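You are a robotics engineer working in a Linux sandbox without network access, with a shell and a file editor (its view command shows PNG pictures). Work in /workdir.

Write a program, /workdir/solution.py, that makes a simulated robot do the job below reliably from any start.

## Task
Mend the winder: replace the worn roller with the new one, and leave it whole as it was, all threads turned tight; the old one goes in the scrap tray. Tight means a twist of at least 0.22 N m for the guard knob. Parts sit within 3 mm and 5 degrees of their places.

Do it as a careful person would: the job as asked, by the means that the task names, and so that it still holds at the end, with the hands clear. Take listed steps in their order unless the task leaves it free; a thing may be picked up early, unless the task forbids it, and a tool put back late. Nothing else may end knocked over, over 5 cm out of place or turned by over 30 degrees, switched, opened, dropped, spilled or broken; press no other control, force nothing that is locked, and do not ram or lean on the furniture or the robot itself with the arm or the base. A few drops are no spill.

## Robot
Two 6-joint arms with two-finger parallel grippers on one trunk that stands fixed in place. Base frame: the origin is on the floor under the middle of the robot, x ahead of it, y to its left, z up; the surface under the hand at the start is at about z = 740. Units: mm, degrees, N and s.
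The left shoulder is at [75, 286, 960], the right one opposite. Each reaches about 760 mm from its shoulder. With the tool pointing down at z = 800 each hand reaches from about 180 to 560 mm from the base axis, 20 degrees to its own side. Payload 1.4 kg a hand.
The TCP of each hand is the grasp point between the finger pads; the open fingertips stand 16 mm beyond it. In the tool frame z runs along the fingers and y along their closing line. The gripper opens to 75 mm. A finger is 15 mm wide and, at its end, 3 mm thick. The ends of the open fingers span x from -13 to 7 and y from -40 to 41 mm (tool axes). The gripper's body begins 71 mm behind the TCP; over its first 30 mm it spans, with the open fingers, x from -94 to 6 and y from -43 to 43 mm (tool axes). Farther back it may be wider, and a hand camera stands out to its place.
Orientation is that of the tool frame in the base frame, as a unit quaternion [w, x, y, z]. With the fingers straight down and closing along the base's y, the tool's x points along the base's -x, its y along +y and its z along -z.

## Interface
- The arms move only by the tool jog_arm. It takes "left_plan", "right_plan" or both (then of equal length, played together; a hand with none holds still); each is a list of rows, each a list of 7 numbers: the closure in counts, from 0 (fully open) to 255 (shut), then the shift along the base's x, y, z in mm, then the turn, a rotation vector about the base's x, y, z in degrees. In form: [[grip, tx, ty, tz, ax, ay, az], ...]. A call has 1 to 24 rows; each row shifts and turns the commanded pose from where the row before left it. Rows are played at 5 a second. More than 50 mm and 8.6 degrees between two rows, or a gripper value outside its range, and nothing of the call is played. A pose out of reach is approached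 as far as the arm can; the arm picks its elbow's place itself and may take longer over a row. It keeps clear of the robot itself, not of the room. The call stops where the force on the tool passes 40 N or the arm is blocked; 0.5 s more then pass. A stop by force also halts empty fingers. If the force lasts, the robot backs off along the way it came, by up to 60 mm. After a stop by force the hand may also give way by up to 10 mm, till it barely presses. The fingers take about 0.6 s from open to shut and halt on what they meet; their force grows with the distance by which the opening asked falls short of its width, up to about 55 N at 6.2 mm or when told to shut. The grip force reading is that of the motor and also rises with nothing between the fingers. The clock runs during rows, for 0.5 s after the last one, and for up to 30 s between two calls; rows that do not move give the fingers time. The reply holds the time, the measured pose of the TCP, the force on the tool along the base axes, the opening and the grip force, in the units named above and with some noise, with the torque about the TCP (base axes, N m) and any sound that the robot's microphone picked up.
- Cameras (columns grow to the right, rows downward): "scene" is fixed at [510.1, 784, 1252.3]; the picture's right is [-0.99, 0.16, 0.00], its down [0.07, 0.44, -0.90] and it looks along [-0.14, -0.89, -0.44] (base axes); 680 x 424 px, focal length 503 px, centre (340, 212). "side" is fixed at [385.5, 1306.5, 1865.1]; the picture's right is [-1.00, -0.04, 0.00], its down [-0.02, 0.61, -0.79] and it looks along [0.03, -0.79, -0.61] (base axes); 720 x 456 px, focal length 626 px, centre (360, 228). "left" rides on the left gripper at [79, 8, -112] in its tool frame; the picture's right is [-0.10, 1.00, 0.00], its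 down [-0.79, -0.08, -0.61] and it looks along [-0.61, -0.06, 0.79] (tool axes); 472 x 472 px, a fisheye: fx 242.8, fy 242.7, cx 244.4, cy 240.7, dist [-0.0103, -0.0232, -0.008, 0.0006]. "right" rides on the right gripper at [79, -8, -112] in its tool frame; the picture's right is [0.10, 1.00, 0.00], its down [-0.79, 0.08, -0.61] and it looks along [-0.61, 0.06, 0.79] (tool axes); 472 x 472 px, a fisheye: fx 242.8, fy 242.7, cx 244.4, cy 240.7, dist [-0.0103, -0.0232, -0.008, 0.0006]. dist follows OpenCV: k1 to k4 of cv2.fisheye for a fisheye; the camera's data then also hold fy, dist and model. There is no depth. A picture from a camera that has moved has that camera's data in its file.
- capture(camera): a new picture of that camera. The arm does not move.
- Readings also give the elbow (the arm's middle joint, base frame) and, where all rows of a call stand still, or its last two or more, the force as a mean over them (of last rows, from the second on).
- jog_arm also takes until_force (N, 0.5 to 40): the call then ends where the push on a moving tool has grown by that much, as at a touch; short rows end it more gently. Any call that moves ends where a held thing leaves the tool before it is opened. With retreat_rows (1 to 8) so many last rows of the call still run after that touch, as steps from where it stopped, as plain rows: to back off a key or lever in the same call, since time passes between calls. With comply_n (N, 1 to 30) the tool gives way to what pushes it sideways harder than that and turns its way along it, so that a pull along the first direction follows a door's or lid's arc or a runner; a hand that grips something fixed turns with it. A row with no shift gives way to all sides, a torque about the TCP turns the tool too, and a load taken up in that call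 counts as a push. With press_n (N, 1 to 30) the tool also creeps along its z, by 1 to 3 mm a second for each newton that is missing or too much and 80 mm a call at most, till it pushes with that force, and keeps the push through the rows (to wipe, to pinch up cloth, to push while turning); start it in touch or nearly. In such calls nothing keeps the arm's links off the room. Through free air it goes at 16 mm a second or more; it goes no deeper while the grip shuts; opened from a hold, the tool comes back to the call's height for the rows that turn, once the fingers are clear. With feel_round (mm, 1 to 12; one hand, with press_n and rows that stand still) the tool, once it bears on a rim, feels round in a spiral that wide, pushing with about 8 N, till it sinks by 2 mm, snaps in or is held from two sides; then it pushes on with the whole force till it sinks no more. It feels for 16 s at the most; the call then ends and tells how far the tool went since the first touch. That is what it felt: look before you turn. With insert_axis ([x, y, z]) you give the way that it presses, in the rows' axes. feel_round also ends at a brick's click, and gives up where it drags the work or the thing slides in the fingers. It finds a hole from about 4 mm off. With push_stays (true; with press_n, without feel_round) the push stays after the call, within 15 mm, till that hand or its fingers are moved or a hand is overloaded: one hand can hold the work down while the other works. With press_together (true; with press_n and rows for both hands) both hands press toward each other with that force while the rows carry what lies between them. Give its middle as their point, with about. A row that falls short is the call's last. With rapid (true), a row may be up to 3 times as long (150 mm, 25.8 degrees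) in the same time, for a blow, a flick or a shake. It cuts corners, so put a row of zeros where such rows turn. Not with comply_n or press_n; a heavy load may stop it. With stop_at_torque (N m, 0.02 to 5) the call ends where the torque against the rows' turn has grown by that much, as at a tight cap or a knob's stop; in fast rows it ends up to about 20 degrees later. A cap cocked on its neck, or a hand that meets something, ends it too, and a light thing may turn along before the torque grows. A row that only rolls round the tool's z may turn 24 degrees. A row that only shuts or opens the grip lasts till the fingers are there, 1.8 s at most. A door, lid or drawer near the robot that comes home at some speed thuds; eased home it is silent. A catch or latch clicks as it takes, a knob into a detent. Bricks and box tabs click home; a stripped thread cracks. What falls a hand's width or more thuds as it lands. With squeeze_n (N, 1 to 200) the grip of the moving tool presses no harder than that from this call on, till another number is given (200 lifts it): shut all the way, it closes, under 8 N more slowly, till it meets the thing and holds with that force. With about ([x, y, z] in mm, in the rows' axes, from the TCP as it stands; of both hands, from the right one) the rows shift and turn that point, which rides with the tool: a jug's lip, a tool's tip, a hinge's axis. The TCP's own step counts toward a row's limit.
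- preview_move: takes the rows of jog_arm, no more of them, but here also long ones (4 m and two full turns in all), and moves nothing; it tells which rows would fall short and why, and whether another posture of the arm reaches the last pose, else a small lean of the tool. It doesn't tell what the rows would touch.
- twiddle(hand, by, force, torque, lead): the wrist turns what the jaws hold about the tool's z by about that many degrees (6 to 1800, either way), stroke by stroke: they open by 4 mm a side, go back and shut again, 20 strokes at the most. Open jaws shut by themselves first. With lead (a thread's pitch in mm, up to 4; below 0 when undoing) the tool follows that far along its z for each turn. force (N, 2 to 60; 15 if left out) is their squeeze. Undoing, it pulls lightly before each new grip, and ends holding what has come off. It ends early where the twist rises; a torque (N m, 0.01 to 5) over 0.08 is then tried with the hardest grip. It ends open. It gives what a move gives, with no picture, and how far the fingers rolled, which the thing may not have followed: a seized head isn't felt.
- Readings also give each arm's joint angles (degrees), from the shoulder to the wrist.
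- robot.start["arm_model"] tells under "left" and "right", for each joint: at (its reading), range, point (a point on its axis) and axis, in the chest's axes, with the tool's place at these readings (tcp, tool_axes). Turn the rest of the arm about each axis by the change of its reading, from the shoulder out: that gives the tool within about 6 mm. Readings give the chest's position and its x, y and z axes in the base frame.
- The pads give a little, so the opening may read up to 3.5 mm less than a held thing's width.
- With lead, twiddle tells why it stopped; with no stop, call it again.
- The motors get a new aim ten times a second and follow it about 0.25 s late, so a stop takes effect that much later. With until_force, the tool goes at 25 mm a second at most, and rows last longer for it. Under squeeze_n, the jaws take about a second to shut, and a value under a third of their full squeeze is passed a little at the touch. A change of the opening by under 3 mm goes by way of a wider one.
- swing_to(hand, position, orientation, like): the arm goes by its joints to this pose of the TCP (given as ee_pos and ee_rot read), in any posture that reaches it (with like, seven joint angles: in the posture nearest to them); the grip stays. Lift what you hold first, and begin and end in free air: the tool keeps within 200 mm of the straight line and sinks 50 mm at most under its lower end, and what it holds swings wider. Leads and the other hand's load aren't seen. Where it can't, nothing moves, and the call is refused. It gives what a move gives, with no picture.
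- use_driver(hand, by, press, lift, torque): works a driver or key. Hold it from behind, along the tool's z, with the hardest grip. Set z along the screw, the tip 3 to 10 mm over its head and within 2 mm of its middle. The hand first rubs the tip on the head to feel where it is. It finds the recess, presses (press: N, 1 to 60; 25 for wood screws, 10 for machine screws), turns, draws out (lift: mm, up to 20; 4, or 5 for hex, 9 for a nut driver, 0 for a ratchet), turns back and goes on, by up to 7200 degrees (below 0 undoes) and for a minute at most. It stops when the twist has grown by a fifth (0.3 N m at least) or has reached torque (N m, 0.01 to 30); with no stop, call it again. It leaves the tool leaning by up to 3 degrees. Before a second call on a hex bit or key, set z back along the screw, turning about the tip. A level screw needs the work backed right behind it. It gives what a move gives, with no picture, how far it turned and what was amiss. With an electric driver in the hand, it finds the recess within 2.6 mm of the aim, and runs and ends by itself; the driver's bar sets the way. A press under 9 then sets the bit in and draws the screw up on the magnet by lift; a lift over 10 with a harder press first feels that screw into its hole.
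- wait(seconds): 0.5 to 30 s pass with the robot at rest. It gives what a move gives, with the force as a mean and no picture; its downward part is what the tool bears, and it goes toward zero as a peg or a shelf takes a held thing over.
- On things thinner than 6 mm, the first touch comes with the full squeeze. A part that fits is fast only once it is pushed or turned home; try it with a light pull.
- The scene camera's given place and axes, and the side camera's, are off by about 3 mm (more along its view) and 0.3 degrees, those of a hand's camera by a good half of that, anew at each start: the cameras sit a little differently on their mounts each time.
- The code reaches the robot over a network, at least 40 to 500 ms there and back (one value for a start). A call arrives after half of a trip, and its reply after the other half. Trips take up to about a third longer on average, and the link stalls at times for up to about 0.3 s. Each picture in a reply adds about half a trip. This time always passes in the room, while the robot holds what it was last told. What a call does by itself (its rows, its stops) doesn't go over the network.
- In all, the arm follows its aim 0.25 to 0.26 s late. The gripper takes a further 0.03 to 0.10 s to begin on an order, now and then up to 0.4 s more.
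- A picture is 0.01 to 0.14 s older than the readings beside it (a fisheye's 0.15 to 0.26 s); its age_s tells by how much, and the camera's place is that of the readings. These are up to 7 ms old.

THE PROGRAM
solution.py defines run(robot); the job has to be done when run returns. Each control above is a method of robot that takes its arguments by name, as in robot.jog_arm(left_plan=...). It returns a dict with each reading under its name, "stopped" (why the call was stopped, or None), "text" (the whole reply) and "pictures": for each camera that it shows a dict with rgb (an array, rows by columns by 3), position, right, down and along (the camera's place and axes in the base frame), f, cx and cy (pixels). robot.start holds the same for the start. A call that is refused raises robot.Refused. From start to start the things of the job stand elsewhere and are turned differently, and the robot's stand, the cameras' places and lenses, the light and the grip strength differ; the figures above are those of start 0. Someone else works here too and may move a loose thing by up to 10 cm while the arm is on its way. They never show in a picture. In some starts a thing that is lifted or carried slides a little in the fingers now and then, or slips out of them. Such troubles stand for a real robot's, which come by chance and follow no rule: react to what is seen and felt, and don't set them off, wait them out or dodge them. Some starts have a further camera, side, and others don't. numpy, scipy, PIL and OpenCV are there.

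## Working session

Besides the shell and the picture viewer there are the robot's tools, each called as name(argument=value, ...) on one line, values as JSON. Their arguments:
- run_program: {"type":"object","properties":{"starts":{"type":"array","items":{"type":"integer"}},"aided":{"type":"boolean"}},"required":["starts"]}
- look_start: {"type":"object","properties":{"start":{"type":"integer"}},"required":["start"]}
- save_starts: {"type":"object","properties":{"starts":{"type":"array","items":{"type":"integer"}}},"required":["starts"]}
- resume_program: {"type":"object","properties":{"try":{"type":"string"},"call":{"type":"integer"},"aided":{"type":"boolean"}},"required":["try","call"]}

Start 0 reads:
t: 0.0
left_ee_pos: [262.6, 64.9, 999.8]
left_ee_rot: [-0.003, 0.006, 1.0, -0.005]
left_ft_force: [-0.3, -0.3, -1.0]
left_moment: [0.01, -0.01, 0.02]
left_finger_gap: 74.8
left_grip_force: 0.0
left_joint angles: [43.4, 15.2, 0.0, 82.9, 81.7, 89.3, 42.6]
left_elbow: [124.8, 238.1, 1216.3]
right_ee_pos: [296.2, -148.8, 998.8]
right_ee_rot: [-0.002, -0.007, 1.0, 0.008]
right_ft_force: [-0.1, -0.2, -0.6]
right_moment: [0.03, 0.01, -0.04]
right_finger_gap: 74.8
right_grip_force: 0.1
right_joint angles: [28.0, 10.1, 0.0, 89.4, 80.3, 89.1, 27.2]
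right_elbow: [118.1, -268.1, 1220.0]
chest position: [0.2, 0.1, 960.0]
chest axes: [[1.0, 0.0004, 0.0], [-0.0004, 1.0, 0.0], [0.0, 0.0, 1.0]]
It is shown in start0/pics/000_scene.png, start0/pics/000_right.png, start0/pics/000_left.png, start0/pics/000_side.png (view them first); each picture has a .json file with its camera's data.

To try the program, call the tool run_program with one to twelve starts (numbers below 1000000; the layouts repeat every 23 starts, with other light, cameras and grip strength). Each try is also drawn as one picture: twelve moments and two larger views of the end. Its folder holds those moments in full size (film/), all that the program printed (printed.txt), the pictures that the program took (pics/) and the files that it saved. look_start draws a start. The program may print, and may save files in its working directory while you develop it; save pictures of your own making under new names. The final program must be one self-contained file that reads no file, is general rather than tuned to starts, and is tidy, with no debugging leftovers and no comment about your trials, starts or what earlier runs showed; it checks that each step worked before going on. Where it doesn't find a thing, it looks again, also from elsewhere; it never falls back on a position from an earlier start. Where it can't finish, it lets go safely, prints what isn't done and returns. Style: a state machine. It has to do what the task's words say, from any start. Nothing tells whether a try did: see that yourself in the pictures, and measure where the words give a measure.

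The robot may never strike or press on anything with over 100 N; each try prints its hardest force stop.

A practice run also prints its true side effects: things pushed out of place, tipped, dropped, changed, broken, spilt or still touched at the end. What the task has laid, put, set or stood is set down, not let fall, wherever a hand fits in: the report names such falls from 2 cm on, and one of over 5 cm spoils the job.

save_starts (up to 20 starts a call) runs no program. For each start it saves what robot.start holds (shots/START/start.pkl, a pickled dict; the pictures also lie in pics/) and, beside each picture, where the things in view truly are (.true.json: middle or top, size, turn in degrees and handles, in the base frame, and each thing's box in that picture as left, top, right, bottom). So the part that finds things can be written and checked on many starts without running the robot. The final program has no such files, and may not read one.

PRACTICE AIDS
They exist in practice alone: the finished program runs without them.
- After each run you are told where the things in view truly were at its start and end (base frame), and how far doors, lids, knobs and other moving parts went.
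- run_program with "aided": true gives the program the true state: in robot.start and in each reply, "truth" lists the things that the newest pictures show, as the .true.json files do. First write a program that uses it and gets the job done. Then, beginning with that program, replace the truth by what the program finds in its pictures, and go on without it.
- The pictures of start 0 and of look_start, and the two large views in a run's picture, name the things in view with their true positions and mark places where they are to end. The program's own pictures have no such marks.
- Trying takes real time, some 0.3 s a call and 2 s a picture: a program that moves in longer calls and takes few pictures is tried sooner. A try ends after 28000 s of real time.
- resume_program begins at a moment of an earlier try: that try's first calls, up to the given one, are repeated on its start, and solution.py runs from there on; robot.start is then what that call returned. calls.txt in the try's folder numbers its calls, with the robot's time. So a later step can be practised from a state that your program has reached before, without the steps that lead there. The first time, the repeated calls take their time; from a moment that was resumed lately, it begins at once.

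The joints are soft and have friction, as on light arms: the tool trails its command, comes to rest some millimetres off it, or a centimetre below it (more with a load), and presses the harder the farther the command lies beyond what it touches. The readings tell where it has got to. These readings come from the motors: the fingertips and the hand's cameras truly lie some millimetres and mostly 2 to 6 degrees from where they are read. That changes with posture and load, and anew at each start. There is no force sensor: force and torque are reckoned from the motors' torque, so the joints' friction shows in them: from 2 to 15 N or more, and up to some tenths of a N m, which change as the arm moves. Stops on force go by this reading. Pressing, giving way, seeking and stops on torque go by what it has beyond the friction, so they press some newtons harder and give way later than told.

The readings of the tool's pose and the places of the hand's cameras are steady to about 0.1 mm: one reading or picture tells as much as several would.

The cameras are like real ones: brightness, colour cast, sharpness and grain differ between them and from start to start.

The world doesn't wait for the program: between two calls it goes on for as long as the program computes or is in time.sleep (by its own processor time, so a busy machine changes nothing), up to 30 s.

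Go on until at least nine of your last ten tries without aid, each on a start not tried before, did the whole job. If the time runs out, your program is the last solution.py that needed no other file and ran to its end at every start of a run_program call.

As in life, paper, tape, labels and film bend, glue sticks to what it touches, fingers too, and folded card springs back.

```bash
cd /workdir; ls -laR . | head -50; cat start0/pics/*.json; nproc; python3 -c "import cv2, scipy, numpy; print(cv2.__version__, scipy.__version__, numpy.__version__)"; pip list 2>/dev/null
```

```text
.:
total 16
drwxr-xr-x  4 agent agent 4096 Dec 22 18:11 .
drwxr-xr-x 22 root  root  4096 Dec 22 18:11 ..
drwxr-xr-x  2 agent agent 4096 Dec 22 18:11 pics
drwxr-xr-x  3 agent agent 4096 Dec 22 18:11 start0

./pics:
total 8
drwxr-xr-x 2 agent agent 4096 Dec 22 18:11 .
drwxr-xr-x 4 agent agent 4096 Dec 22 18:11 ..

./start0:
total 12
drwxr-xr-x 3 agent agent 4096 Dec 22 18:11 .
drwxr-xr-x 4 agent agent 4096 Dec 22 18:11 ..
drwxr-xr-x 2 agent agent 4096 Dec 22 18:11 pics

./start0/pics:
total 1444
drwxr-xr-x 2 agent agent   4096 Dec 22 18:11 .
drwxr-xr-x 3 agent agent   4096 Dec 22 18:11 ..
-rw-r--r-- 1 agent agent    272 Jan  1  1970 000_left.json
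-rw-r--r-- 1 agent agent 253209 Jan  1  1970 000_left.png
-rw-r--r-- 1 agent agent    271 Jan  1  1970 000_right.json
-rw-r--r-- 1 agent agent 264558 Jan  1  1970 000_right.png
-rw-r--r-- 1 agent agent    195 Jan  1  1970 000_scene.json
-rw-r--r-- 1 agent agent 456166 Jan  1  1970 000_scene.png
-rw-r--r-- 1 agent agent    196 Jan  1  1970 000_side.json
-rw-r--r-- 1 agent agent 475007 Jan  1  1970 000_side.png
{"position": [184.5, 74.9, 1112.9], "right": [0.1084, 0.9941, -0.0116], "down": [0.7895, -0.079, 0.6086], "along": [0.6041, -0.0752, -0.7934], "f": 242.8, "cx": 244.4, "cy": 240.7, "fy": 242.7, "dist": [-0.0103, -0.0232, -0.008, 0.0006], "model": "fisheye", "age_s": 0.24}{"position": [217.5, -159.5, 1111.3], "right": [-0.1138, 0.9934, 0.0163], "down": [0.788, 0.0802, 0.6104], "along": [0.605, 0.0823, -0.7919], "f": 242.8, "cx": 244.4, "cy": 240.7, "fy": 242.7, "dist": [-0.0103, -0.0232, -0.008, 0.0006], "model": "fisheye", "age_s": 0.17}{"position": [510.1, 784.0, 1252.3], "right": [-0.9872, 0.1592, 0.0], "down": [0.0704, 0.4366, -0.8969], "along": [-0.1428, -0.8855, -0.4422], "f": 502.7, "cx": 340.0, "cy": 212.0, "age_s": 0.05}{"position": [385.5, 1306.5, 1865.1], "right": [-0.9992, -0.0405, 0.0], "down": [-0.0249, 0.6145, -0.7885], "along": [0.032, -0.7879, -0.615], "f": 626.4, "cx": 360.0, "cy": 228.0, "age_s": 0.041}2
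4.12.0 1.16.1 2.3.5
```

View /workdir/start0/pics/000_scene.png

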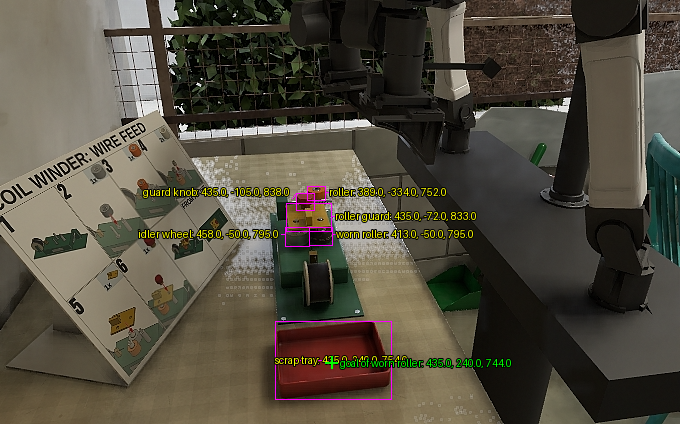

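View /workdir/start0/pics/000_right.png

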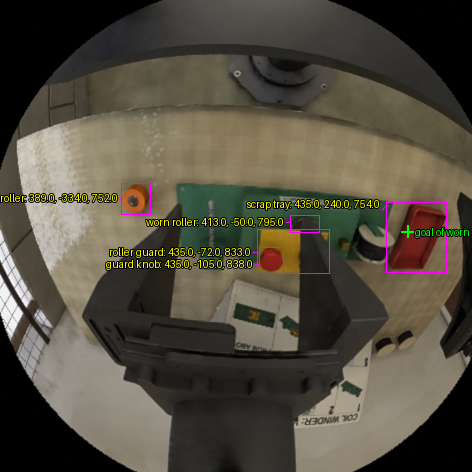

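View /workdir/start0/pics/000_left.png

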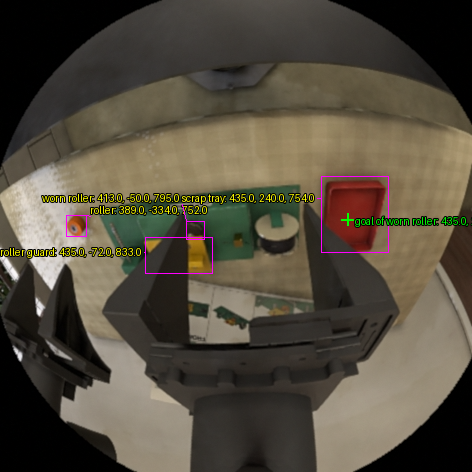

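View /workdir/start0/pics/000_side.png

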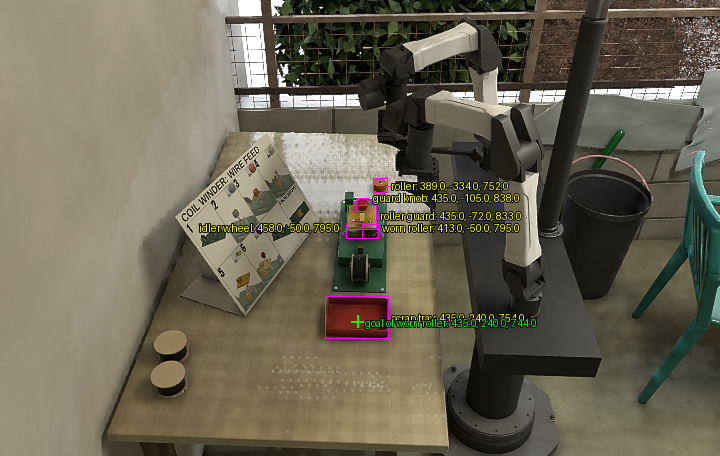

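save_starts(starts=[0,1,2,3,4,5,6,7,8,9,10,11])

```text
shots/0: start.pkl, pics/000_scene.true.json, pics/000_right.true.json, pics/000_left.true.json, pics/000_side.true.json
shots/1: start.pkl, pics/000_scene.true.json, pics/000_right.true.json, pics/000_left.true.json, pics/000_side.true.json
shots/2: start.pkl, pics/000_scene.true.json, pics/000_right.true.json, pics/000_left.true.json, pics/000_side.true.json
shots/3: start.pkl, pics/000_scene.true.json, pics/000_right.true.json, pics/000_left.true.json, pics/000_side.true.json
shots/4: start.pkl, pics/000_scene.true.json, pics/000_right.true.json, pics/000_left.true.json, pics/000_side.true.json
shots/5: start.pkl, pics/000_scene.true.json, pics/000_right.true.json, pics/000_left.true.json, pics/000_side.true.json
shots/6: start.pkl, pics/000_scene.true.json, pics/000_right.true.json, pics/000_left.true.json, pics/000_side.true.json
shots/7: start.pkl, pics/000_scene.true.json, pics/000_right.true.json, pics/000_left.true.json, pics/000_side.true.json
shots/8: start.pkl, pics/000_scene.true.json, pics/000_right.true.json, pics/000_left.true.json, pics/000_side.true.json
shots/9: start.pkl, pics/000_scene.true.json, pics/000_right.true.json, pics/000_left.true.json, pics/000_side.true.json
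shots/10: start.pkl, pics/000_scene.true.json, pics/000_right.true.json, pics/000_left.true.json, pics/000_side.true.json
shots/11: start.pkl, pics/000_scene.true.json, pics/000_right.true.json, pics/000_left.true.json, pics/000_side.true.json
```

save_starts(starts=[12,13,14,15,16,17,18,19,20,21,22])

```text
shots/12: start.pkl, pics/000_scene.true.json, pics/000_right.true.json, pics/000_left.true.json, pics/000_side.true.json
shots/13: start.pkl, pics/000_scene.true.json, pics/000_right.true.json, pics/000_left.true.json, pics/000_side.true.json
shots/14: start.pkl, pics/000_scene.true.json, pics/000_right.true.json, pics/000_left.true.json, pics/000_side.true.json
shots/15: start.pkl, pics/000_scene.true.json, pics/000_right.true.json, pics/000_left.true.json, pics/000_side.true.json
shots/16: start.pkl, pics/000_scene.true.json, pics/000_right.true.json, pics/000_left.true.json, pics/000_side.true.json
shots/17: start.pkl, pics/000_scene.true.json, pics/000_right.true.json, pics/000_left.true.json, pics/000_side.true.json
shots/18: start.pkl, pics/000_scene.true.json, pics/000_right.true.json, pics/000_left.true.json, pics/000_side.true.json
shots/19: start.pkl, pics/000_scene.true.json, pics/000_right.true.json, pics/000_left.true.json, pics/000_side.true.json
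shots/20: start.pkl, pics/000_scene.true.json, pics/000_right.true.json, pics/000_left.true.json, pics/000_side.true.json
shots/21: start.pkl, pics/000_scene.true.json, pics/000_right.true.json, pics/000_left.true.json, pics/000_side.true.json
shots/22: start.pkl, pics/000_scene.true.json, pics/000_right.true.json, pics/000_left.true.json, pics/000_side.true.json
```

```bash
cd /workdir; ls shots/0 shots/0/pics; cat shots/0/pics/000_scene.true.json; echo; cat shots/0/pics/000_right.true.json; python3 -c "
import pickle
d=pickle.load(open('shots/0/start.pkl','rb'))
for k,v in d.items():
    if k=='pictures':
        for c,p in v.items(): print(c,{a:(b if a!='rgb' else b.shape) for a,b in p.items()})
    else: print(k,repr(v))
"
```

```text
shots/0:
pics
start.pkl

shots/0/pics:
000_left.json
000_left.png
000_left.true.json
000_right.json
000_right.png
000_right.true.json
000_scene.json
000_scene.png
000_scene.true.json
000_side.json
000_side.png
000_side.true.json
{"time_s": 0.0, "things": [{"name": "roller", "centre": [389.0, -334.0, 752.0], "size": [44.0, 44.0, 24.0], "yaw": -133.0, "tilt": 0, "foot_top_z": [740.0, 764.0], "box": [307, 186, 325, 200]}, {"name": "idler wheel", "centre": [458.0, -50.0, 795.0], "size": [44.0, 44.0, 24.0], "yaw": -90.0, "tilt": 0, "foot_top_z": [783.0, 807.0], "box": [285, 227, 309, 246]}, {"name": "roller guard", "centre": [435.0, -72.0, 833.0], "size": [100.0, 76.0, 24.0], "yaw": -90.0, "tilt": 0, "foot_top_z": [821.0, 845.0], "box": [286, 203, 331, 231]}, {"name": "guard knob", "centre": [435.0, -105.0, 838.0], "size": [34.0, 34.0, 26.0], "yaw": -90.0, "tilt": 0, "foot_top_z": [825.0, 851.0], "box": [296, 193, 314, 210]}, {"name": "worn roller", "centre": [413.0, -50.0, 795.0], "size": [44.0, 44.0, 24.0], "yaw": -90.0, "tilt": 0, "foot_top_z":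 [783.0, 807.0], "box": [309, 227, 332, 245]}, {"name": "scrap tray", "top": [435.0, 240.0, 744.0], "size": [140.0, 100.0], "yaw": 0.0}, {"name": "scrap tray", "centre": [435.0, 240.0, 754.0], "size": [150.0, 110.0, 28.0], "yaw": 0.0, "tilt": 0, "foot_top_z": [740.0, 768.0], "box": [275, 321, 391, 399]}]}
{"time_s": 0.0, "things": [{"name": "roller", "centre": [389.0, -334.0, 752.0], "size": [44.0, 44.0, 24.0], "yaw": -133.0, "tilt": 0, "foot_top_z": [740.0, 764.0], "box": [121, 183, 150, 214]}, {"name": "idler wheel", "centre": [458.0, -50.0, 795.0], "size": [44.0, 44.0, 24.0], "yaw": -90.0, "tilt": 0, "foot_top_z": [783.0, 807.0]}, {"name": "roller guard", "centre": [435.0, -72.0, 833.0], "size": [100.0, 76.0, 24.0], "yaw": -90.0, "tilt": 0, "foot_top_z": [821.0, 845.0], "box": [257, 229, 329, 273]}, {"name": "guard knob", "centre": [435.0, -105.0, 838.0], "size": [34.0, 34.0, 26.0], "yaw": -90.0, "tilt": 0, "foot_top_z": [825.0, 851.0], "box": [259, 247, 283, 273]}, {"name": "worn roller", "centre": [413.0, -50.0, 795.0], "size": [44.0, 44.0, 24.0], "yaw": -90.0, "tilt": 0, "foot_top_z": [783.0, 807.0], "box": [290, 215, 319, 232]}, {"name": "scrap tray", "top": [435.0, 240.0, 744.0], "size": [140.0, 100.0], "yaw": 0.0}, {"name": "scrap tray", "centre": [435.0, 240.0, 754.0], "size": [150.0, 110.0, 28.0], "yaw": 0.0, "tilt": 0, "foot_top_z": [740.0, 768.0], "box": [386, 202, 446, 272]}]}stopped None
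text 't: 0.0\nleft_ee_pos: [262.6, 64.9, 999.8]\nleft_ee_rot: [-0.003, 0.006, 1.0, -0.005]\nleft_ft_force: [-0.3, -0.3, -1.0]\nleft_moment: [0.01, -0.01, 0.02]\nleft_finger_gap: 74.8\nleft_grip_force: 0.0\nleft_joint angles: [43.4, 15.2, 0.0, 82.9, 81.7, 89.3, 42.6]\nleft_elbow: [124.8, 238.1, 1216.3]\nright_ee_pos: [296.2, -148.8, 998.8]\nright_ee_rot: [-0.002, -0.007, 1.0, 0.008]\nright_ft_force: [-0.1, -0.2, -0.6]\nright_moment: [0.03, 0.01, -0.04]\nright_finger_gap: 74.8\nright_grip_force: 0.1\nright_joint angles: [28.0, 10.1, 0.0, 89.4, 80.3, 89.1, 27.2]\nright_elbow: [118.1, -268.1, 1220.0]\nchest position: [0.2, 0.1, 960.0]\nchest axes: [[1.0, 0.0004, 0.0], [-0.0004, 1.0, 0.0], [0.0, 0.0, 1.0]]'
t 0.0
left_ee_pos [262.6, 64.9, 999.8]
left_ee_rot [-0.003, 0.006, 1.0, -0.005]
left_ft_force [-0.3, -0.3, -1.0]
left_moment [0.01, -0.01, 0.02]
left_finger_gap 74.8
left_grip_force 0.0
left_joint angles [43.4, 15.2, 0.0, 82.9, 81.7, 89.3, 42.6]
left_elbow [124.8, 238.1, 1216.3]
right_ee_pos [296.2, -148.8, 998.8]
right_ee_rot [-0.002, -0.007, 1.0, 0.008]
right_ft_force [-0.1, -0.2, -0.6]
right_moment [0.03, 0.01, -0.04]
right_finger_gap 74.8
right_grip_force 0.1
right_joint angles [28.0, 10.1, 0.0, 89.4, 80.3, 89.1, 27.2]
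right_elbow [118.1, -268.1, 1220.0]
chest position [0.2, 0.1, 960.0]
chest axes [[1.0, 0.0004, 0.0], [-0.0004, 1.0, 0.0], [0.0, 0.0, 1.0]]
scene {'position': array([ 510.1,  784. , 1252.3]), 'right': array([-0.9872,  0.1592,  0.    ]), 'down': array([ 0.0704,  0.4366, -0.8969]), 'along': array([-0.1428, -0.8855, -0.4422]), 'f': 502.7, 'cx': 340.0, 'cy': 212.0, 'age_s': 0.05, 'rgb': (424, 680, 3)}
right {'position': array([ 217.5, -159.5, 1111.3]), 'right': array([-0.1138,  0.9934,  0.0163]), 'down': array([0.788 , 0.0802, 0.6104]), 'along': array([ 0.605 ,  0.0823, -0.7919]), 'f': 242.8, 'cx': 244.4, 'cy': 240.7, 'fy': 242.7, 'dist': array([-0.0103, -0.0232, -0.008 ,  0.0006]), 'model': 'fisheye', 'age_s': 0.17, 'rgb': (472, 472, 3)}
left {'position': array([ 184.5,   74.9, 1112.9]), 'right': array([ 0.1084,  0.9941, -0.0116]), 'down': array([ 0.7895, -0.079 ,  0.6086]), 'along': array([ 0.6041, -0.0752, -0.7934]), 'f': 242.8, 'cx': 244.4, 'cy': 240.7, 'fy': 242.7, 'dist': array([-0.0103, -0.0232, -0.008 ,  0.0006]), 'model': 'fisheye', 'age_s': 0.24, 'rgb': (472, 472, 3)}
side {'position': array([ 385.5, 1306.5, 1865.1]), 'right': array([-0.9992, -0.0405,  0.    ]), 'down': array([-0.0249,  0.6145, -0.7885]), 'along': array([ 0.032 , -0.7879, -0.615 ]), 'f': 626.4, 'cx': 360.0, 'cy': 228.0, 'age_s': 0.041, 'rgb': (456, 720, 3)}
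arm_model {'left': {'at': [43.38, 15.18, 0.0, 82.9, 81.71, 89.32, 42.63], 'range': [[-148.0, 173.0], [-88.0, 118.0], [0.0, 0.0], [2.0, 175.0], [-88.0, 88.0], [2.0, 178.0], [-118.0, 118.0]], 'point': [[60.0, 300.0, -40.9], [74.5, 286.2, 0.0], [74.5, 286.2, 0.0], [124.8, 238.8, 254.8], [307.2, 66.4, 279.7], [336.1, 39.1, 205.9], [307.2, 65.8, 170.4]], 'axis': [[0.0, 0.0, -1.0], [0.6868, 0.7268, 0.0], [0.0, 0.0, 0.0], [0.6868, 0.7268, 0.0], [0.6868, 0.7268, 0.0], [0.7268, -0.6868, 0.0037], [0.0055, 0.0112, 0.9999]], 'slides': [False, False, False, False, False, False, False], 'tcp': [262.5, 64.9, 39.7], 'tool_axes': [[-0.9999, 0.0131, 0.0053], [0.013, 0.9999, -0.0112], [-0.0055, -0.0112, -0.9999]]}, 'right': {'at': [28.0, 10.06, 0.0, 89.38, 80.33, 89.1, 27.18], 'range': [[-148.0, 173.0], [-88.0, 118.0], [0.0, 0.0], [2.0, 175.0], [-88.0, 88.0], [2.0, 178.0], [-118.0, 118.0]], 'point': [[60.0, -300.0, -40.9], [77.6, -290.6, 0.0], [77.6, -290.6, 0.0], [118.4, -268.9, 259.9], [340.4, -150.8, 278.9], [375.6, -132.2, 205.1], [340.6, -150.2, 169.6]], 'axis': [[0.0, 0.0, 1.0], [-0.4695, 0.8829, 0.0], [0.0, 0.0, 0.0], [-0.4695, 0.8829, 0.0], [-0.4695, 0.8829, 0.0], [-0.8829, -0.4695, -0.004], [-0.0039, 0.0158, -0.9999]], 'slides': [False, False, False, False, False, False, False], 'tcp': [296.1, -148.7, 38.8], 'tool_axes': [[-0.9999, -0.0143, 0.0037], [-0.0143, 0.9998, 0.0159], [-0.0039, 0.0158, -0.9999]]}}
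```

```bash
cd /workdir; mkdir -p tmp; cat > tmp/truths.py <<'E'
import json,glob,pickle
for s in range(23):
    th={}
    for f in glob.glob(f'shots/{s}/pics/*.true.json'):
        for t in json.load(open(f))['things']:
            if 'centre' in t: th[t['name']]=t
    d=pickle.load(open(f'shots/{s}/start.pkl','rb'))
    print(s, d['pictures']['scene']['position'], 'L',d['left_ee_pos'],'R',d['right_ee_pos'], d['chest position'], list(d['pictures']))
    for n,t in sorted(th.items()): print('    ',n,t['centre'],t['size'],t['yaw'])
E
python3 tmp/truths.py
python3 -c "
from PIL import Image
im=Image.open('shots/0/pics/000_scene.png').crop((0,100,420,424)).resize((1260,972),Image.LANCZOS); im.save('tmp/a.png')
"
```

```text
0 [ 510.1  784.  1252.3] L [262.6, 64.9, 999.8] R [296.2, -148.8, 998.8] [0.2, 0.1, 960.0] ['scene', 'right', 'left', 'side']
     guard knob [435.0, -105.0, 838.0] [34.0, 34.0, 26.0] -90.0
     idler wheel [458.0, -50.0, 795.0] [44.0, 44.0, 24.0] -90.0
     roller [389.0, -334.0, 752.0] [44.0, 44.0, 24.0] -133.0
     roller guard [435.0, -72.0, 833.0] [100.0, 76.0, 24.0] -90.0
     scrap tray [435.0, 240.0, 754.0] [150.0, 110.0, 28.0] 0.0
     worn roller [413.0, -50.0, 795.0] [44.0, 44.0, 24.0] -90.0
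1 [ -22.  -842.6 1181. ] L [268.9, 51.8, 1000.0] R [281.4, -179.5, 997.2] [0.1, -0.1, 960.1] ['scene', 'right', 'left', 'side']
     guard knob [485.0, -155.0, 838.0] [34.0, 34.0, 26.0] -90.0
     idler wheel [508.0, -100.0, 795.0] [44.0, 44.0, 24.0] -90.0
     leaflet [689.0, -157.0, 873.0] [420.0, 193.0, 265.0] -84.0
     roller [412.0, -441.0, 752.0] [44.0, 44.0, 24.0] -65.0
     roller guard [485.0, -122.0, 833.0] [100.0, 76.0, 24.0] -90.0
     scrap tray [485.0, 190.0, 754.0] [150.0, 110.0, 28.0] 0.0
     spacer collar [463.0, -100.0, 814.0] [20.0, 20.0, 14.0] -90.0
     worn roller [463.0, -100.0, 795.0] [44.0, 44.0, 24.0] -90.0
2 [ 368.3 -970.  1110.1] L [262.3, 65.4, 1000.3] R [327.1, -219.7, 997.7] [0.0, -0.1, 959.9] ['scene', 'right', 'left', 'side']
     guard knob [435.0, -155.0, 838.0] [34.0, 34.0, 26.0] -90.0
     idler wheel [458.0, -100.0, 795.0] [44.0, 44.0, 24.0] -90.0
     roller [378.0, -388.0, 752.0] [44.0, 44.0, 24.0] 96.0
     roller guard [435.0, -122.0, 833.0] [100.0, 76.0, 24.0] -90.0
     scrap tray [435.0, 190.0, 754.0] [150.0, 110.0, 28.0] 0.0
     worn roller [413.0, -100.0, 795.0] [44.0, 44.0, 24.0] -90.0
3 [ 386.1  682.4 1078.6] L [277.6, -2.3, 999.8] R [324.9, -313.1, 997.4] [-0.0, 0.0, 960.1] ['scene', 'right', 'left', 'side']
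     guard knob [435.0, -205.0, 838.0] [34.0, 34.0, 26.0] -90.0
     idler wheel [458.0, -150.0, 795.0] [44.0, 44.0, 24.0] -90.0
     leaflet [692.0, -244.0, 873.0] [420.0, 193.0, 265.0] -81.0
     roller [480.0, -476.0, 752.0] [44.0, 44.0, 24.0] 67.0
     roller guard [435.0, -172.0, 833.0] [100.0, 76.0, 24.0] -90.0
     scrap tray [435.0, 140.0, 754.0] [150.0, 110.0, 28.0] 0.0
     spacer collar [458.0, -150.0, 814.0] [20.0, 20.0, 14.0] -90.0
     worn roller [413.0, -150.0, 795.0] [44.0, 44.0, 24.0] -90.0
4 [  69.3  630.9 1077.2] L [306.3, 131.0, 999.8] R [298.2, -153.1, 1003.9] [0.1, 0.0, 959.9] ['scene', 'right', 'left', 'side']
     guard knob [485.0, -155.0, 838.0] [34.0, 34.0, 26.0] -90.0
     idler wheel [508.0, -100.0, 795.0] [44.0, 44.0, 24.0] -90.0
     roller [583.0, -31.0, 752.0] [44.0, 44.0, 24.0] 155.0
     roller guard [485.0, -122.0, 833.0] [100.0, 76.0, 24.0] -90.0
     scrap tray [485.0, 190.0, 754.0] [150.0, 110.0, 28.0] 0.0
     spacer collar [508.0, -100.0, 814.0] [20.0, 20.0, 14.0] -90.0
     worn roller [463.0, -100.0, 795.0] [44.0, 44.0, 24.0] -90.0
5 [  235.2 -1298.1  1285.8] L [270.1, 54.4, 997.3] R [305.5, -249.9, 997.7] [-0.0, -0.0, 960.1] ['scene', 'right', 'left', 'side']
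     guard knob [485.0, -155.0, 838.0] [34.0, 34.0, 26.0] -90.0
     idler wheel [508.0, -100.0, 795.0] [44.0, 44.0, 24.0] -90.0
     roller [451.0, -410.0, 752.0] [44.0, 44.0, 24.0] 144.0
     roller guard [485.0, -122.0, 833.0] [100.0, 76.0, 24.0] -90.0
     scrap tray [485.0, 190.0, 754.0] [150.0, 110.0, 28.0] 0.0
     worn roller [463.0, -100.0, 795.0] [44.0, 44.0, 24.0] -90.0
6 [ 172.9  674.  1128.1] L [276.6, -6.2, 1000.5] R [273.8, -278.9, 998.8] [0.0, 0.1, 960.0] ['scene', 'right', 'left', 'side']
     guard knob [485.0, -205.0, 838.0] [34.0, 34.0, 26.0] -90.0
     idler wheel [508.0, -150.0, 795.0] [44.0, 44.0, 24.0] -90.0
     roller [354.0, -427.0, 752.0] [44.0, 44.0, 24.0] -75.0
     roller guard [485.0, -172.0, 833.0] [100.0, 76.0, 24.0] -90.0
     scrap tray [485.0, 140.0, 754.0] [150.0, 110.0, 28.0] 0.0
     spacer collar [508.0, -150.0, 814.0] [20.0, 20.0, 14.0] -90.0
     worn roller [463.0, -150.0, 795.0] [44.0, 44.0, 24.0] -90.0
7 [  374.8 -1008.3  1132.6] L [271.0, 27.5, 1000.3] R [335.8, -309.0, 997.3] [0.0, -0.0, 959.9] ['scene', 'right', 'left', 'side']
     guard knob [485.0, -205.0, 838.0] [34.0, 34.0, 26.0] -90.0
     idler wheel [508.0, -150.0, 795.0] [44.0, 44.0, 24.0] -90.0
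     roller [453.0, -425.0, 752.0] [44.0, 44.0, 24.0] -31.0
     roller guard [485.0, -172.0, 833.0] [100.0, 76.0, 24.0] -90.0
     scrap tray [485.0, 140.0, 754.0] [150.0, 110.0, 28.0] 0.0
     worn roller [463.0, -150.0, 795.0] [44.0, 44.0, 24.0] -90.0
8 [ -67.7  733.5 1075.9] L [257.7, 89.6, 998.7] R [300.6, -139.1, 998.1] [0.2, -0.1, 960.1] ['scene', 'right', 'left', 'side']
     guard knob [385.0, -105.0, 838.0] [34.0, 34.0, 26.0] -90.0
     idler wheel [408.0, -50.0, 795.0] [44.0, 44.0, 24.0] -90.0
     roller [266.0, 12.0, 752.0] [44.0, 44.0, 24.0] -24.0
     roller guard [385.0, -72.0, 833.0] [100.0, 76.0, 24.0] -90.0
     scrap tray [385.0, 240.0, 754.0] [150.0, 110.0, 28.0] 0.0
     spacer collar [408.0, -50.0, 814.0] [20.0, 20.0, 14.0] -90.0
     worn roller [363.0, -50.0, 795.0] [44.0, 44.0, 24.0] -90.0
9 [ 238.2  818.6 1137.1] L [261.4, 83.4, 998.9] R [303.6, -135.1, 998.0] [0.2, -0.1, 960.1] ['scene', 'right', 'left', 'side']
     guard knob [435.0, -55.0, 838.0] [34.0, 34.0, 26.0] -90.0
     idler wheel [457.0, 0.0, 795.0] [44.0, 44.0, 24.0] -90.0
     roller [431.0, -280.0, 752.0] [44.0, 44.0, 24.0] 74.0
     roller guard [435.0, -22.0, 833.0] [100.0, 76.0, 24.0] -90.0
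     scrap tray [435.0, 290.0, 754.0] [150.0, 110.0, 28.0] 0.0
     spacer collar [458.0, 0.0, 814.0] [20.0, 20.0, 14.0] -90.0
     worn roller [413.0, 0.0, 795.0] [44.0, 44.0, 24.0] -90.0
10 [ -83.6  665.1 1167.7] L [307.4, 131.7, 998.0] R [305.0, -133.3, 997.6] [0.1, -0.0, 960.0] ['scene', 'right', 'left', 'side']
     guard knob [435.0, -55.0, 838.0] [34.0, 34.0, 26.0] -90.0
     idler wheel [457.0, 0.0, 795.0] [44.0, 44.0, 24.0] -90.0
     leaflet [672.0, -40.0, 873.0] [420.0, 193.0, 265.0] -80.0
     roller [481.0, -257.0, 752.0] [44.0, 44.0, 24.0] -101.0
     roller guard [435.0, -22.0, 833.0] [100.0, 76.0, 24.0] -90.0
     scrap tray [435.0, 290.0, 754.0] [150.0, 110.0, 28.0] 0.0
     spacer collar [413.0, 0.0, 814.0] [20.0, 20.0, 14.0] -90.0
     worn roller [413.0, 0.0, 795.0] [44.0, 44.0, 24.0] -90.0
11 [ 525.3  779.2 1258. ] L [262.1, 65.7, 999.8] R [300.3, -141.8, 998.4] [-0.2, -0.1, 959.9] ['scene', 'right', 'left', 'side']
     guard knob [485.0, -105.0, 838.0] [34.0, 34.0, 26.0] -90.0
     idler wheel [508.0, -50.0, 795.0] [44.0, 44.0, 24.0] -90.0
     roller [572.0, -385.0, 752.0] [44.0, 44.0, 24.0] -8.0
     roller guard [485.0, -72.0, 833.0] [100.0, 76.0, 24.0] -90.0
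     scrap tray [485.0, 240.0, 754.0] [150.0, 110.0, 28.0] 0.0
     worn roller [463.0, -50.0, 795.0] [44.0, 44.0, 24.0] -90.0
12 [ 189.2  714.4 1282.6] L [257.6, 91.2, 998.9] R [292.9, -156.9, 997.3] [-0.0, 0.1, 960.1] ['scene', 'right', 'left', 'side']
     guard knob [485.0, -105.0, 838.0] [34.0, 34.0, 26.0] -90.0
     idler wheel [508.0, -50.0, 795.0] [44.0, 44.0, 24.0] -90.0
     roller [579.0, -334.0, 752.0] [44.0, 44.0, 24.0] 159.0
     roller guard [485.0, -72.0, 833.0] [100.0, 76.0, 24.0] -90.0
     scrap tray [485.0, 240.0, 754.0] [150.0, 110.0, 28.0] 0.0
     worn roller [463.0, -50.0, 795.0] [44.0, 44.0, 24.0] -90.0
13 [ 155.2  784.5 1186.8] L [259.8, 88.6, 999.0] R [258.7, -464.7, 993.9] [0.0, 0.0, 959.8] ['scene', 'right', 'left', 'side']
     guard knob [435.0, -55.0, 838.0] [34.0, 34.0, 26.0] -90.0
     idler wheel [458.0, 0.0, 795.0] [44.0, 44.0, 24.0] -90.0
     roller [497.0, -311.0, 752.0] [44.0, 44.0, 24.0] 12.0
     roller guard [435.0, -22.0, 833.0] [100.0, 76.0, 24.0] -90.0
     scrap tray [435.0, 290.0, 754.0] [150.0, 110.0, 28.0] 0.0
     worn roller [413.0, 0.0, 795.0] [44.0, 44.0, 24.0] -90.0
14 [ 160.9  722.4 1170.2] L [256.4, 85.9, 999.3] R [309.1, -124.3, 998.3] [-0.0, 0.1, 960.1] ['scene', 'right', 'left', 'side']
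     guard knob [485.0, -105.0, 838.0] [34.0, 34.0, 26.0] -90.0
     idler wheel [508.0, -50.0, 795.0] [44.0, 44.0, 24.0] -90.0
     roller [584.0, -85.0, 752.0] [44.0, 44.0, 24.0] 28.0
     roller guard [485.0, -72.0, 833.0] [100.0, 76.0, 24.0] -90.0
     scrap tray [485.0, 240.0, 754.0] [150.0, 110.0, 28.0] 0.0
     spacer collar [463.0, -50.0, 814.0] [20.0, 20.0, 14.0] -90.0
     worn roller [463.0, -50.0, 795.0] [44.0, 44.0, 24.0] -90.0
15 [ 240.8  723.3 1064.9] L [268.4, 30.9, 999.8] R [325.2, -223.3, 997.6] [-0.1, 0.1, 960.0] ['scene', 'right', 'left', 'side']
     guard knob [485.0, -155.0, 838.0] [34.0, 34.0, 26.0] -90.0
     idler wheel [508.0, -100.0, 795.0] [44.0, 44.0, 24.0] -90.0
     roller [404.0, -462.0, 752.0] [44.0, 44.0, 24.0] 161.0
     roller guard [485.0, -122.0, 833.0] [100.0, 76.0, 24.0] -90.0
     scrap tray [485.0, 190.0, 754.0] [150.0, 110.0, 28.0] 0.0
     spacer collar [508.0, -100.0, 814.0] [20.0, 20.0, 14.0] -90.0
     worn roller [463.0, -100.0, 795.0] [44.0, 44.0, 24.0] -90.0
16 [ 206.2  812.6 1098.5] L [307.9, 138.2, 998.1] R [282.5, -177.5, 997.4] [0.1, -0.0, 959.9] ['scene', 'right', 'left', 'side']
     guard knob [435.0, -105.0, 838.0] [34.0, 34.0, 26.0] -90.0
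     idler wheel [458.0, -50.0, 795.0] [44.0, 44.0, 24.0] -90.0
     roller [334.0, -202.0, 752.0] [44.0, 44.0, 24.0] -23.0
     roller guard [435.0, -72.0, 833.0] [100.0, 76.0, 24.0] -90.0
     scrap tray [435.0, 240.0, 754.0] [150.0, 110.0, 28.0] 0.0
     spacer collar [458.0, -50.0, 814.0] [20.0, 20.0, 14.0] -90.0
     worn roller [413.0, -50.0, 795.0] [44.0, 44.0, 24.0] -90.0
17 [ -29.9  938.6 1339. ] L [269.3, 16.3, 1000.7] R [305.3, -251.1, 1024.8] [0.1, -0.1, 959.8] ['scene', 'right', 'left', 'side']
     guard knob [485.0, -205.0, 838.0] [34.0, 34.0, 26.0] -90.0
     idler wheel [508.0, -150.0, 795.0] [44.0, 44.0, 24.0] -90.0
     roller [343.0, -294.0, 752.0] [44.0, 44.0, 24.0] -172.0
     roller guard [485.0, -172.0, 833.0] [100.0, 76.0, 24.0] -90.0
     scrap tray [485.0, 140.0, 754.0] [150.0, 110.0, 28.0] 0.0
     worn roller [463.0, -150.0, 795.0] [44.0, 44.0, 24.0] -90.0
18 [  71.3  592.4 1259.7] L [271.4, 30.3, 999.7] R [305.1, -251.1, 998.0] [-0.1, 0.1, 960.1] ['scene', 'right', 'left', 'side']
     guard knob [485.0, -205.0, 838.0] [34.0, 34.0, 26.0] -90.0
     idler wheel [508.0, -150.0, 795.0] [44.0, 44.0, 24.0] -90.0
     roller [397.0, -432.0, 752.0] [44.0, 44.0, 24.0] 142.0
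     roller guard [485.0, -172.0, 833.0] [100.0, 76.0, 24.0] -90.0
     scrap tray [485.0, 140.0, 754.0] [150.0, 110.0, 28.0] 0.0
     worn roller [463.0, -150.0, 795.0] [44.0, 44.0, 24.0] -90.0
19 [ -97.9  906.3 1398.2] L [269.3, 50.0, 999.4] R [330.1, -217.3, 997.4] [-0.1, -0.0, 960.0] ['scene', 'right', 'left', 'side']
     guard knob [485.0, -155.0, 838.0] [34.0, 34.0, 26.0] -90.0
     idler wheel [508.0, -100.0, 795.0] [44.0, 44.0, 24.0] -90.0
     roller [409.0, -379.0, 752.0] [44.0, 44.0, 24.0] 76.0
     roller guard [485.0, -122.0, 833.0] [100.0, 76.0, 24.0] -90.0
     scrap tray [485.0, 190.0, 754.0] [150.0, 110.0, 28.0] 0.0
     worn roller [463.0, -100.0, 795.0] [44.0, 44.0, 24.0] -90.0
20 [ 142.3  751.8 1081.4] L [266.0, 55.0, 999.8] R [290.6, -163.4, 997.3] [-0.1, 0.0, 959.9] ['scene', 'right', 'left', 'side']
     guard knob [435.0, -105.0, 838.0] [34.0, 34.0, 26.0] -90.0
     idler wheel [458.0, -50.0, 795.0] [44.0, 44.0, 24.0] -90.0
     leaflet [642.0, -147.0, 873.0] [420.0, 193.0, 265.0] -101.0
     roller [439.0, -385.0, 752.0] [44.0, 44.0, 24.0] -103.0
     roller guard [435.0, -72.0, 833.0] [100.0, 76.0, 24.0] -90.0
     scrap tray [435.0, 240.0, 754.0] [150.0, 110.0, 28.0] 0.0
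     spacer collar [458.0, -50.0, 814.0] [20.0, 20.0, 14.0] -90.0
     worn roller [413.0, -50.0, 795.0] [44.0, 44.0, 24.0] -90.0
21 [  66.5 -860.4 1220.9] L [269.6, 48.8, 1000.3] R [284.4, -274.2, 997.2] [0.2, 0.0, 959.9] ['scene', 'right', 'left', 'side']
     guard knob [385.0, -205.0, 838.0] [34.0, 34.0, 26.0] -90.0
     idler wheel [408.0, -150.0, 795.0] [44.0, 44.0, 24.0] -90.0
     roller [249.0, -155.0, 752.0] [44.0, 44.0, 24.0] 25.0
     roller guard [385.0, -172.0, 833.0] [100.0, 76.0, 24.0] -90.0
     scrap tray [385.0, 140.0, 754.0] [150.0, 110.0, 28.0] 0.0
     worn roller [363.0, -150.0, 795.0] [44.0, 44.0, 24.0] -90.0
22 [ -262.6 -1511.6  1304.1] L [270.0, 49.1, 999.2] R [299.4, -258.2, 1031.1] [-0.1, -0.1, 960.0] ['scene', 'right', 'left', 'side']
     guard knob [435.0, -205.0, 838.0] [34.0, 34.0, 26.0] -90.0
     idler wheel [458.0, -150.0, 795.0] [44.0, 44.0, 24.0] -90.0
     leaflet [659.0, -179.0, 873.0] [420.0, 193.0, 265.0] -92.0
     roller [297.0, -307.0, 752.0] [44.0, 44.0, 24.0] 78.0
     roller guard [435.0, -172.0, 833.0] [100.0, 76.0, 24.0] -90.0
     scrap tray [435.0, 140.0, 754.0] [150.0, 110.0, 28.0] 0.0
     worn roller [413.0, -150.0, 795.0] [44.0, 44.0, 24.0] -90.0
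```

View /workdir/tmp/a.png

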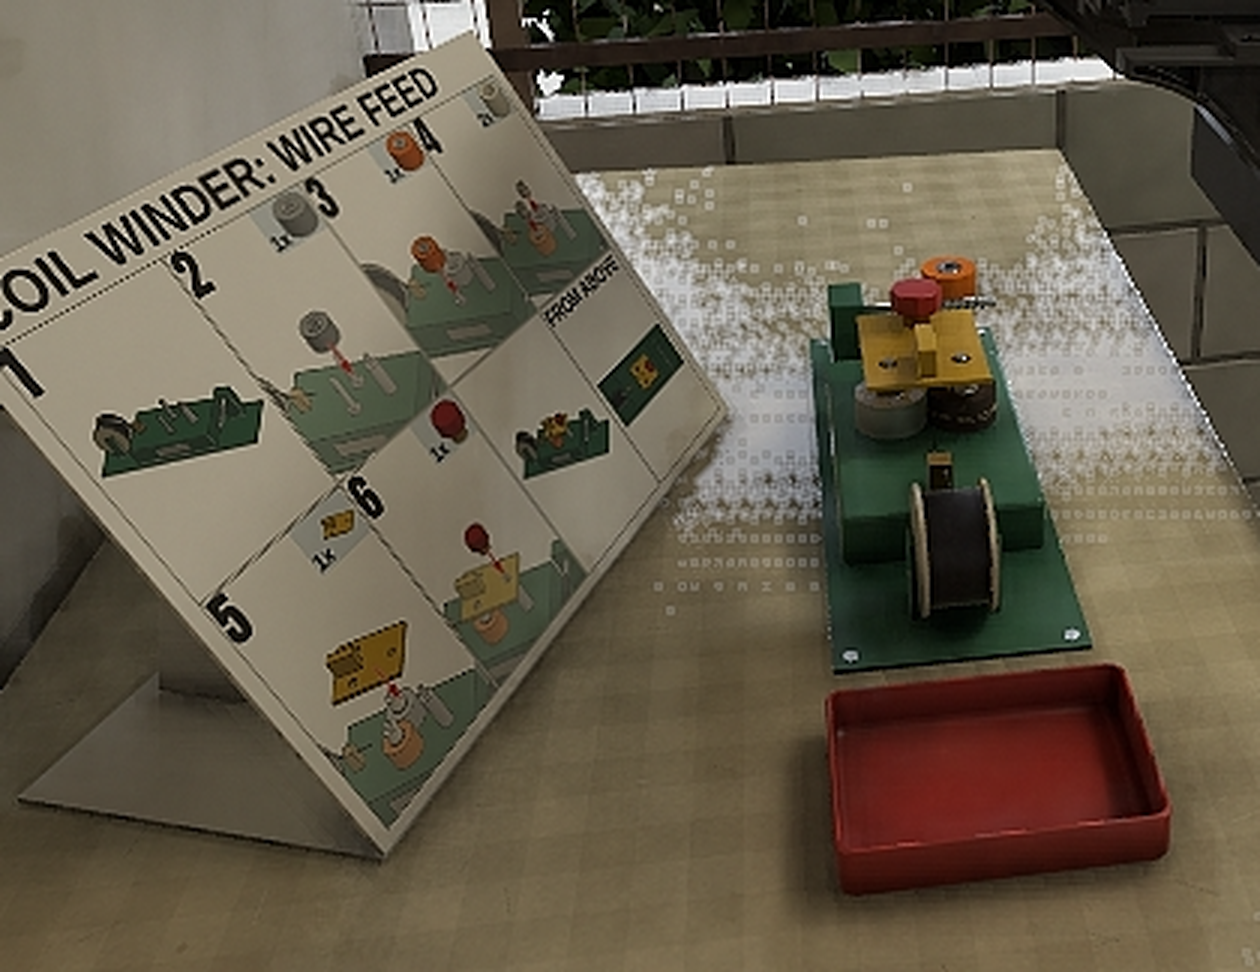

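```bash
cd /workdir; cat > tmp/mont.py <<'E'
from PIL import Image, ImageDraw
import sys
def mont(files,out,cols,scale=1.0,labels=None):
    ims=[Image.open(f).convert('RGB') for f in files]
    w=max(i.width for i in ims);h=max(i.height for i in ims)
    w=int(w*scale);h=int(h*scale)
    rows=(len(ims)+cols-1)//cols
    M=Image.new('RGB',(w*cols,h*rows))
    for k,i in enumerate(ims):
        i=i.resize((int(i.width*scale),int(i.height*scale)),Image.LANCZOS)
        ImageDraw.Draw(i).text((3,3),labels[k] if labels else files[k][-30:],fill=(255,255,0))
        M.paste(i,((k%cols)*w,(k//cols)*h))
    M.save(out)
if __name__=='__main__':
    mont(sys.argv[4:],sys.argv[1],int(sys.argv[2]),float(sys.argv[3]))
E
python3 tmp/mont.py tmp/a.png 3 0.9 $(for s in 1 2 3 4 5 6 7 8 9 10 11 12; do echo shots/$s/pics/000_scene.png; done)
python3 tmp/mont.py tmp/b.png 4 1 $(for s in 1 2 3 4 5 6 7 8 9 10 11 12; do echo shots/$s/pics/000_right.png; done)
```

```text
(no output)
```

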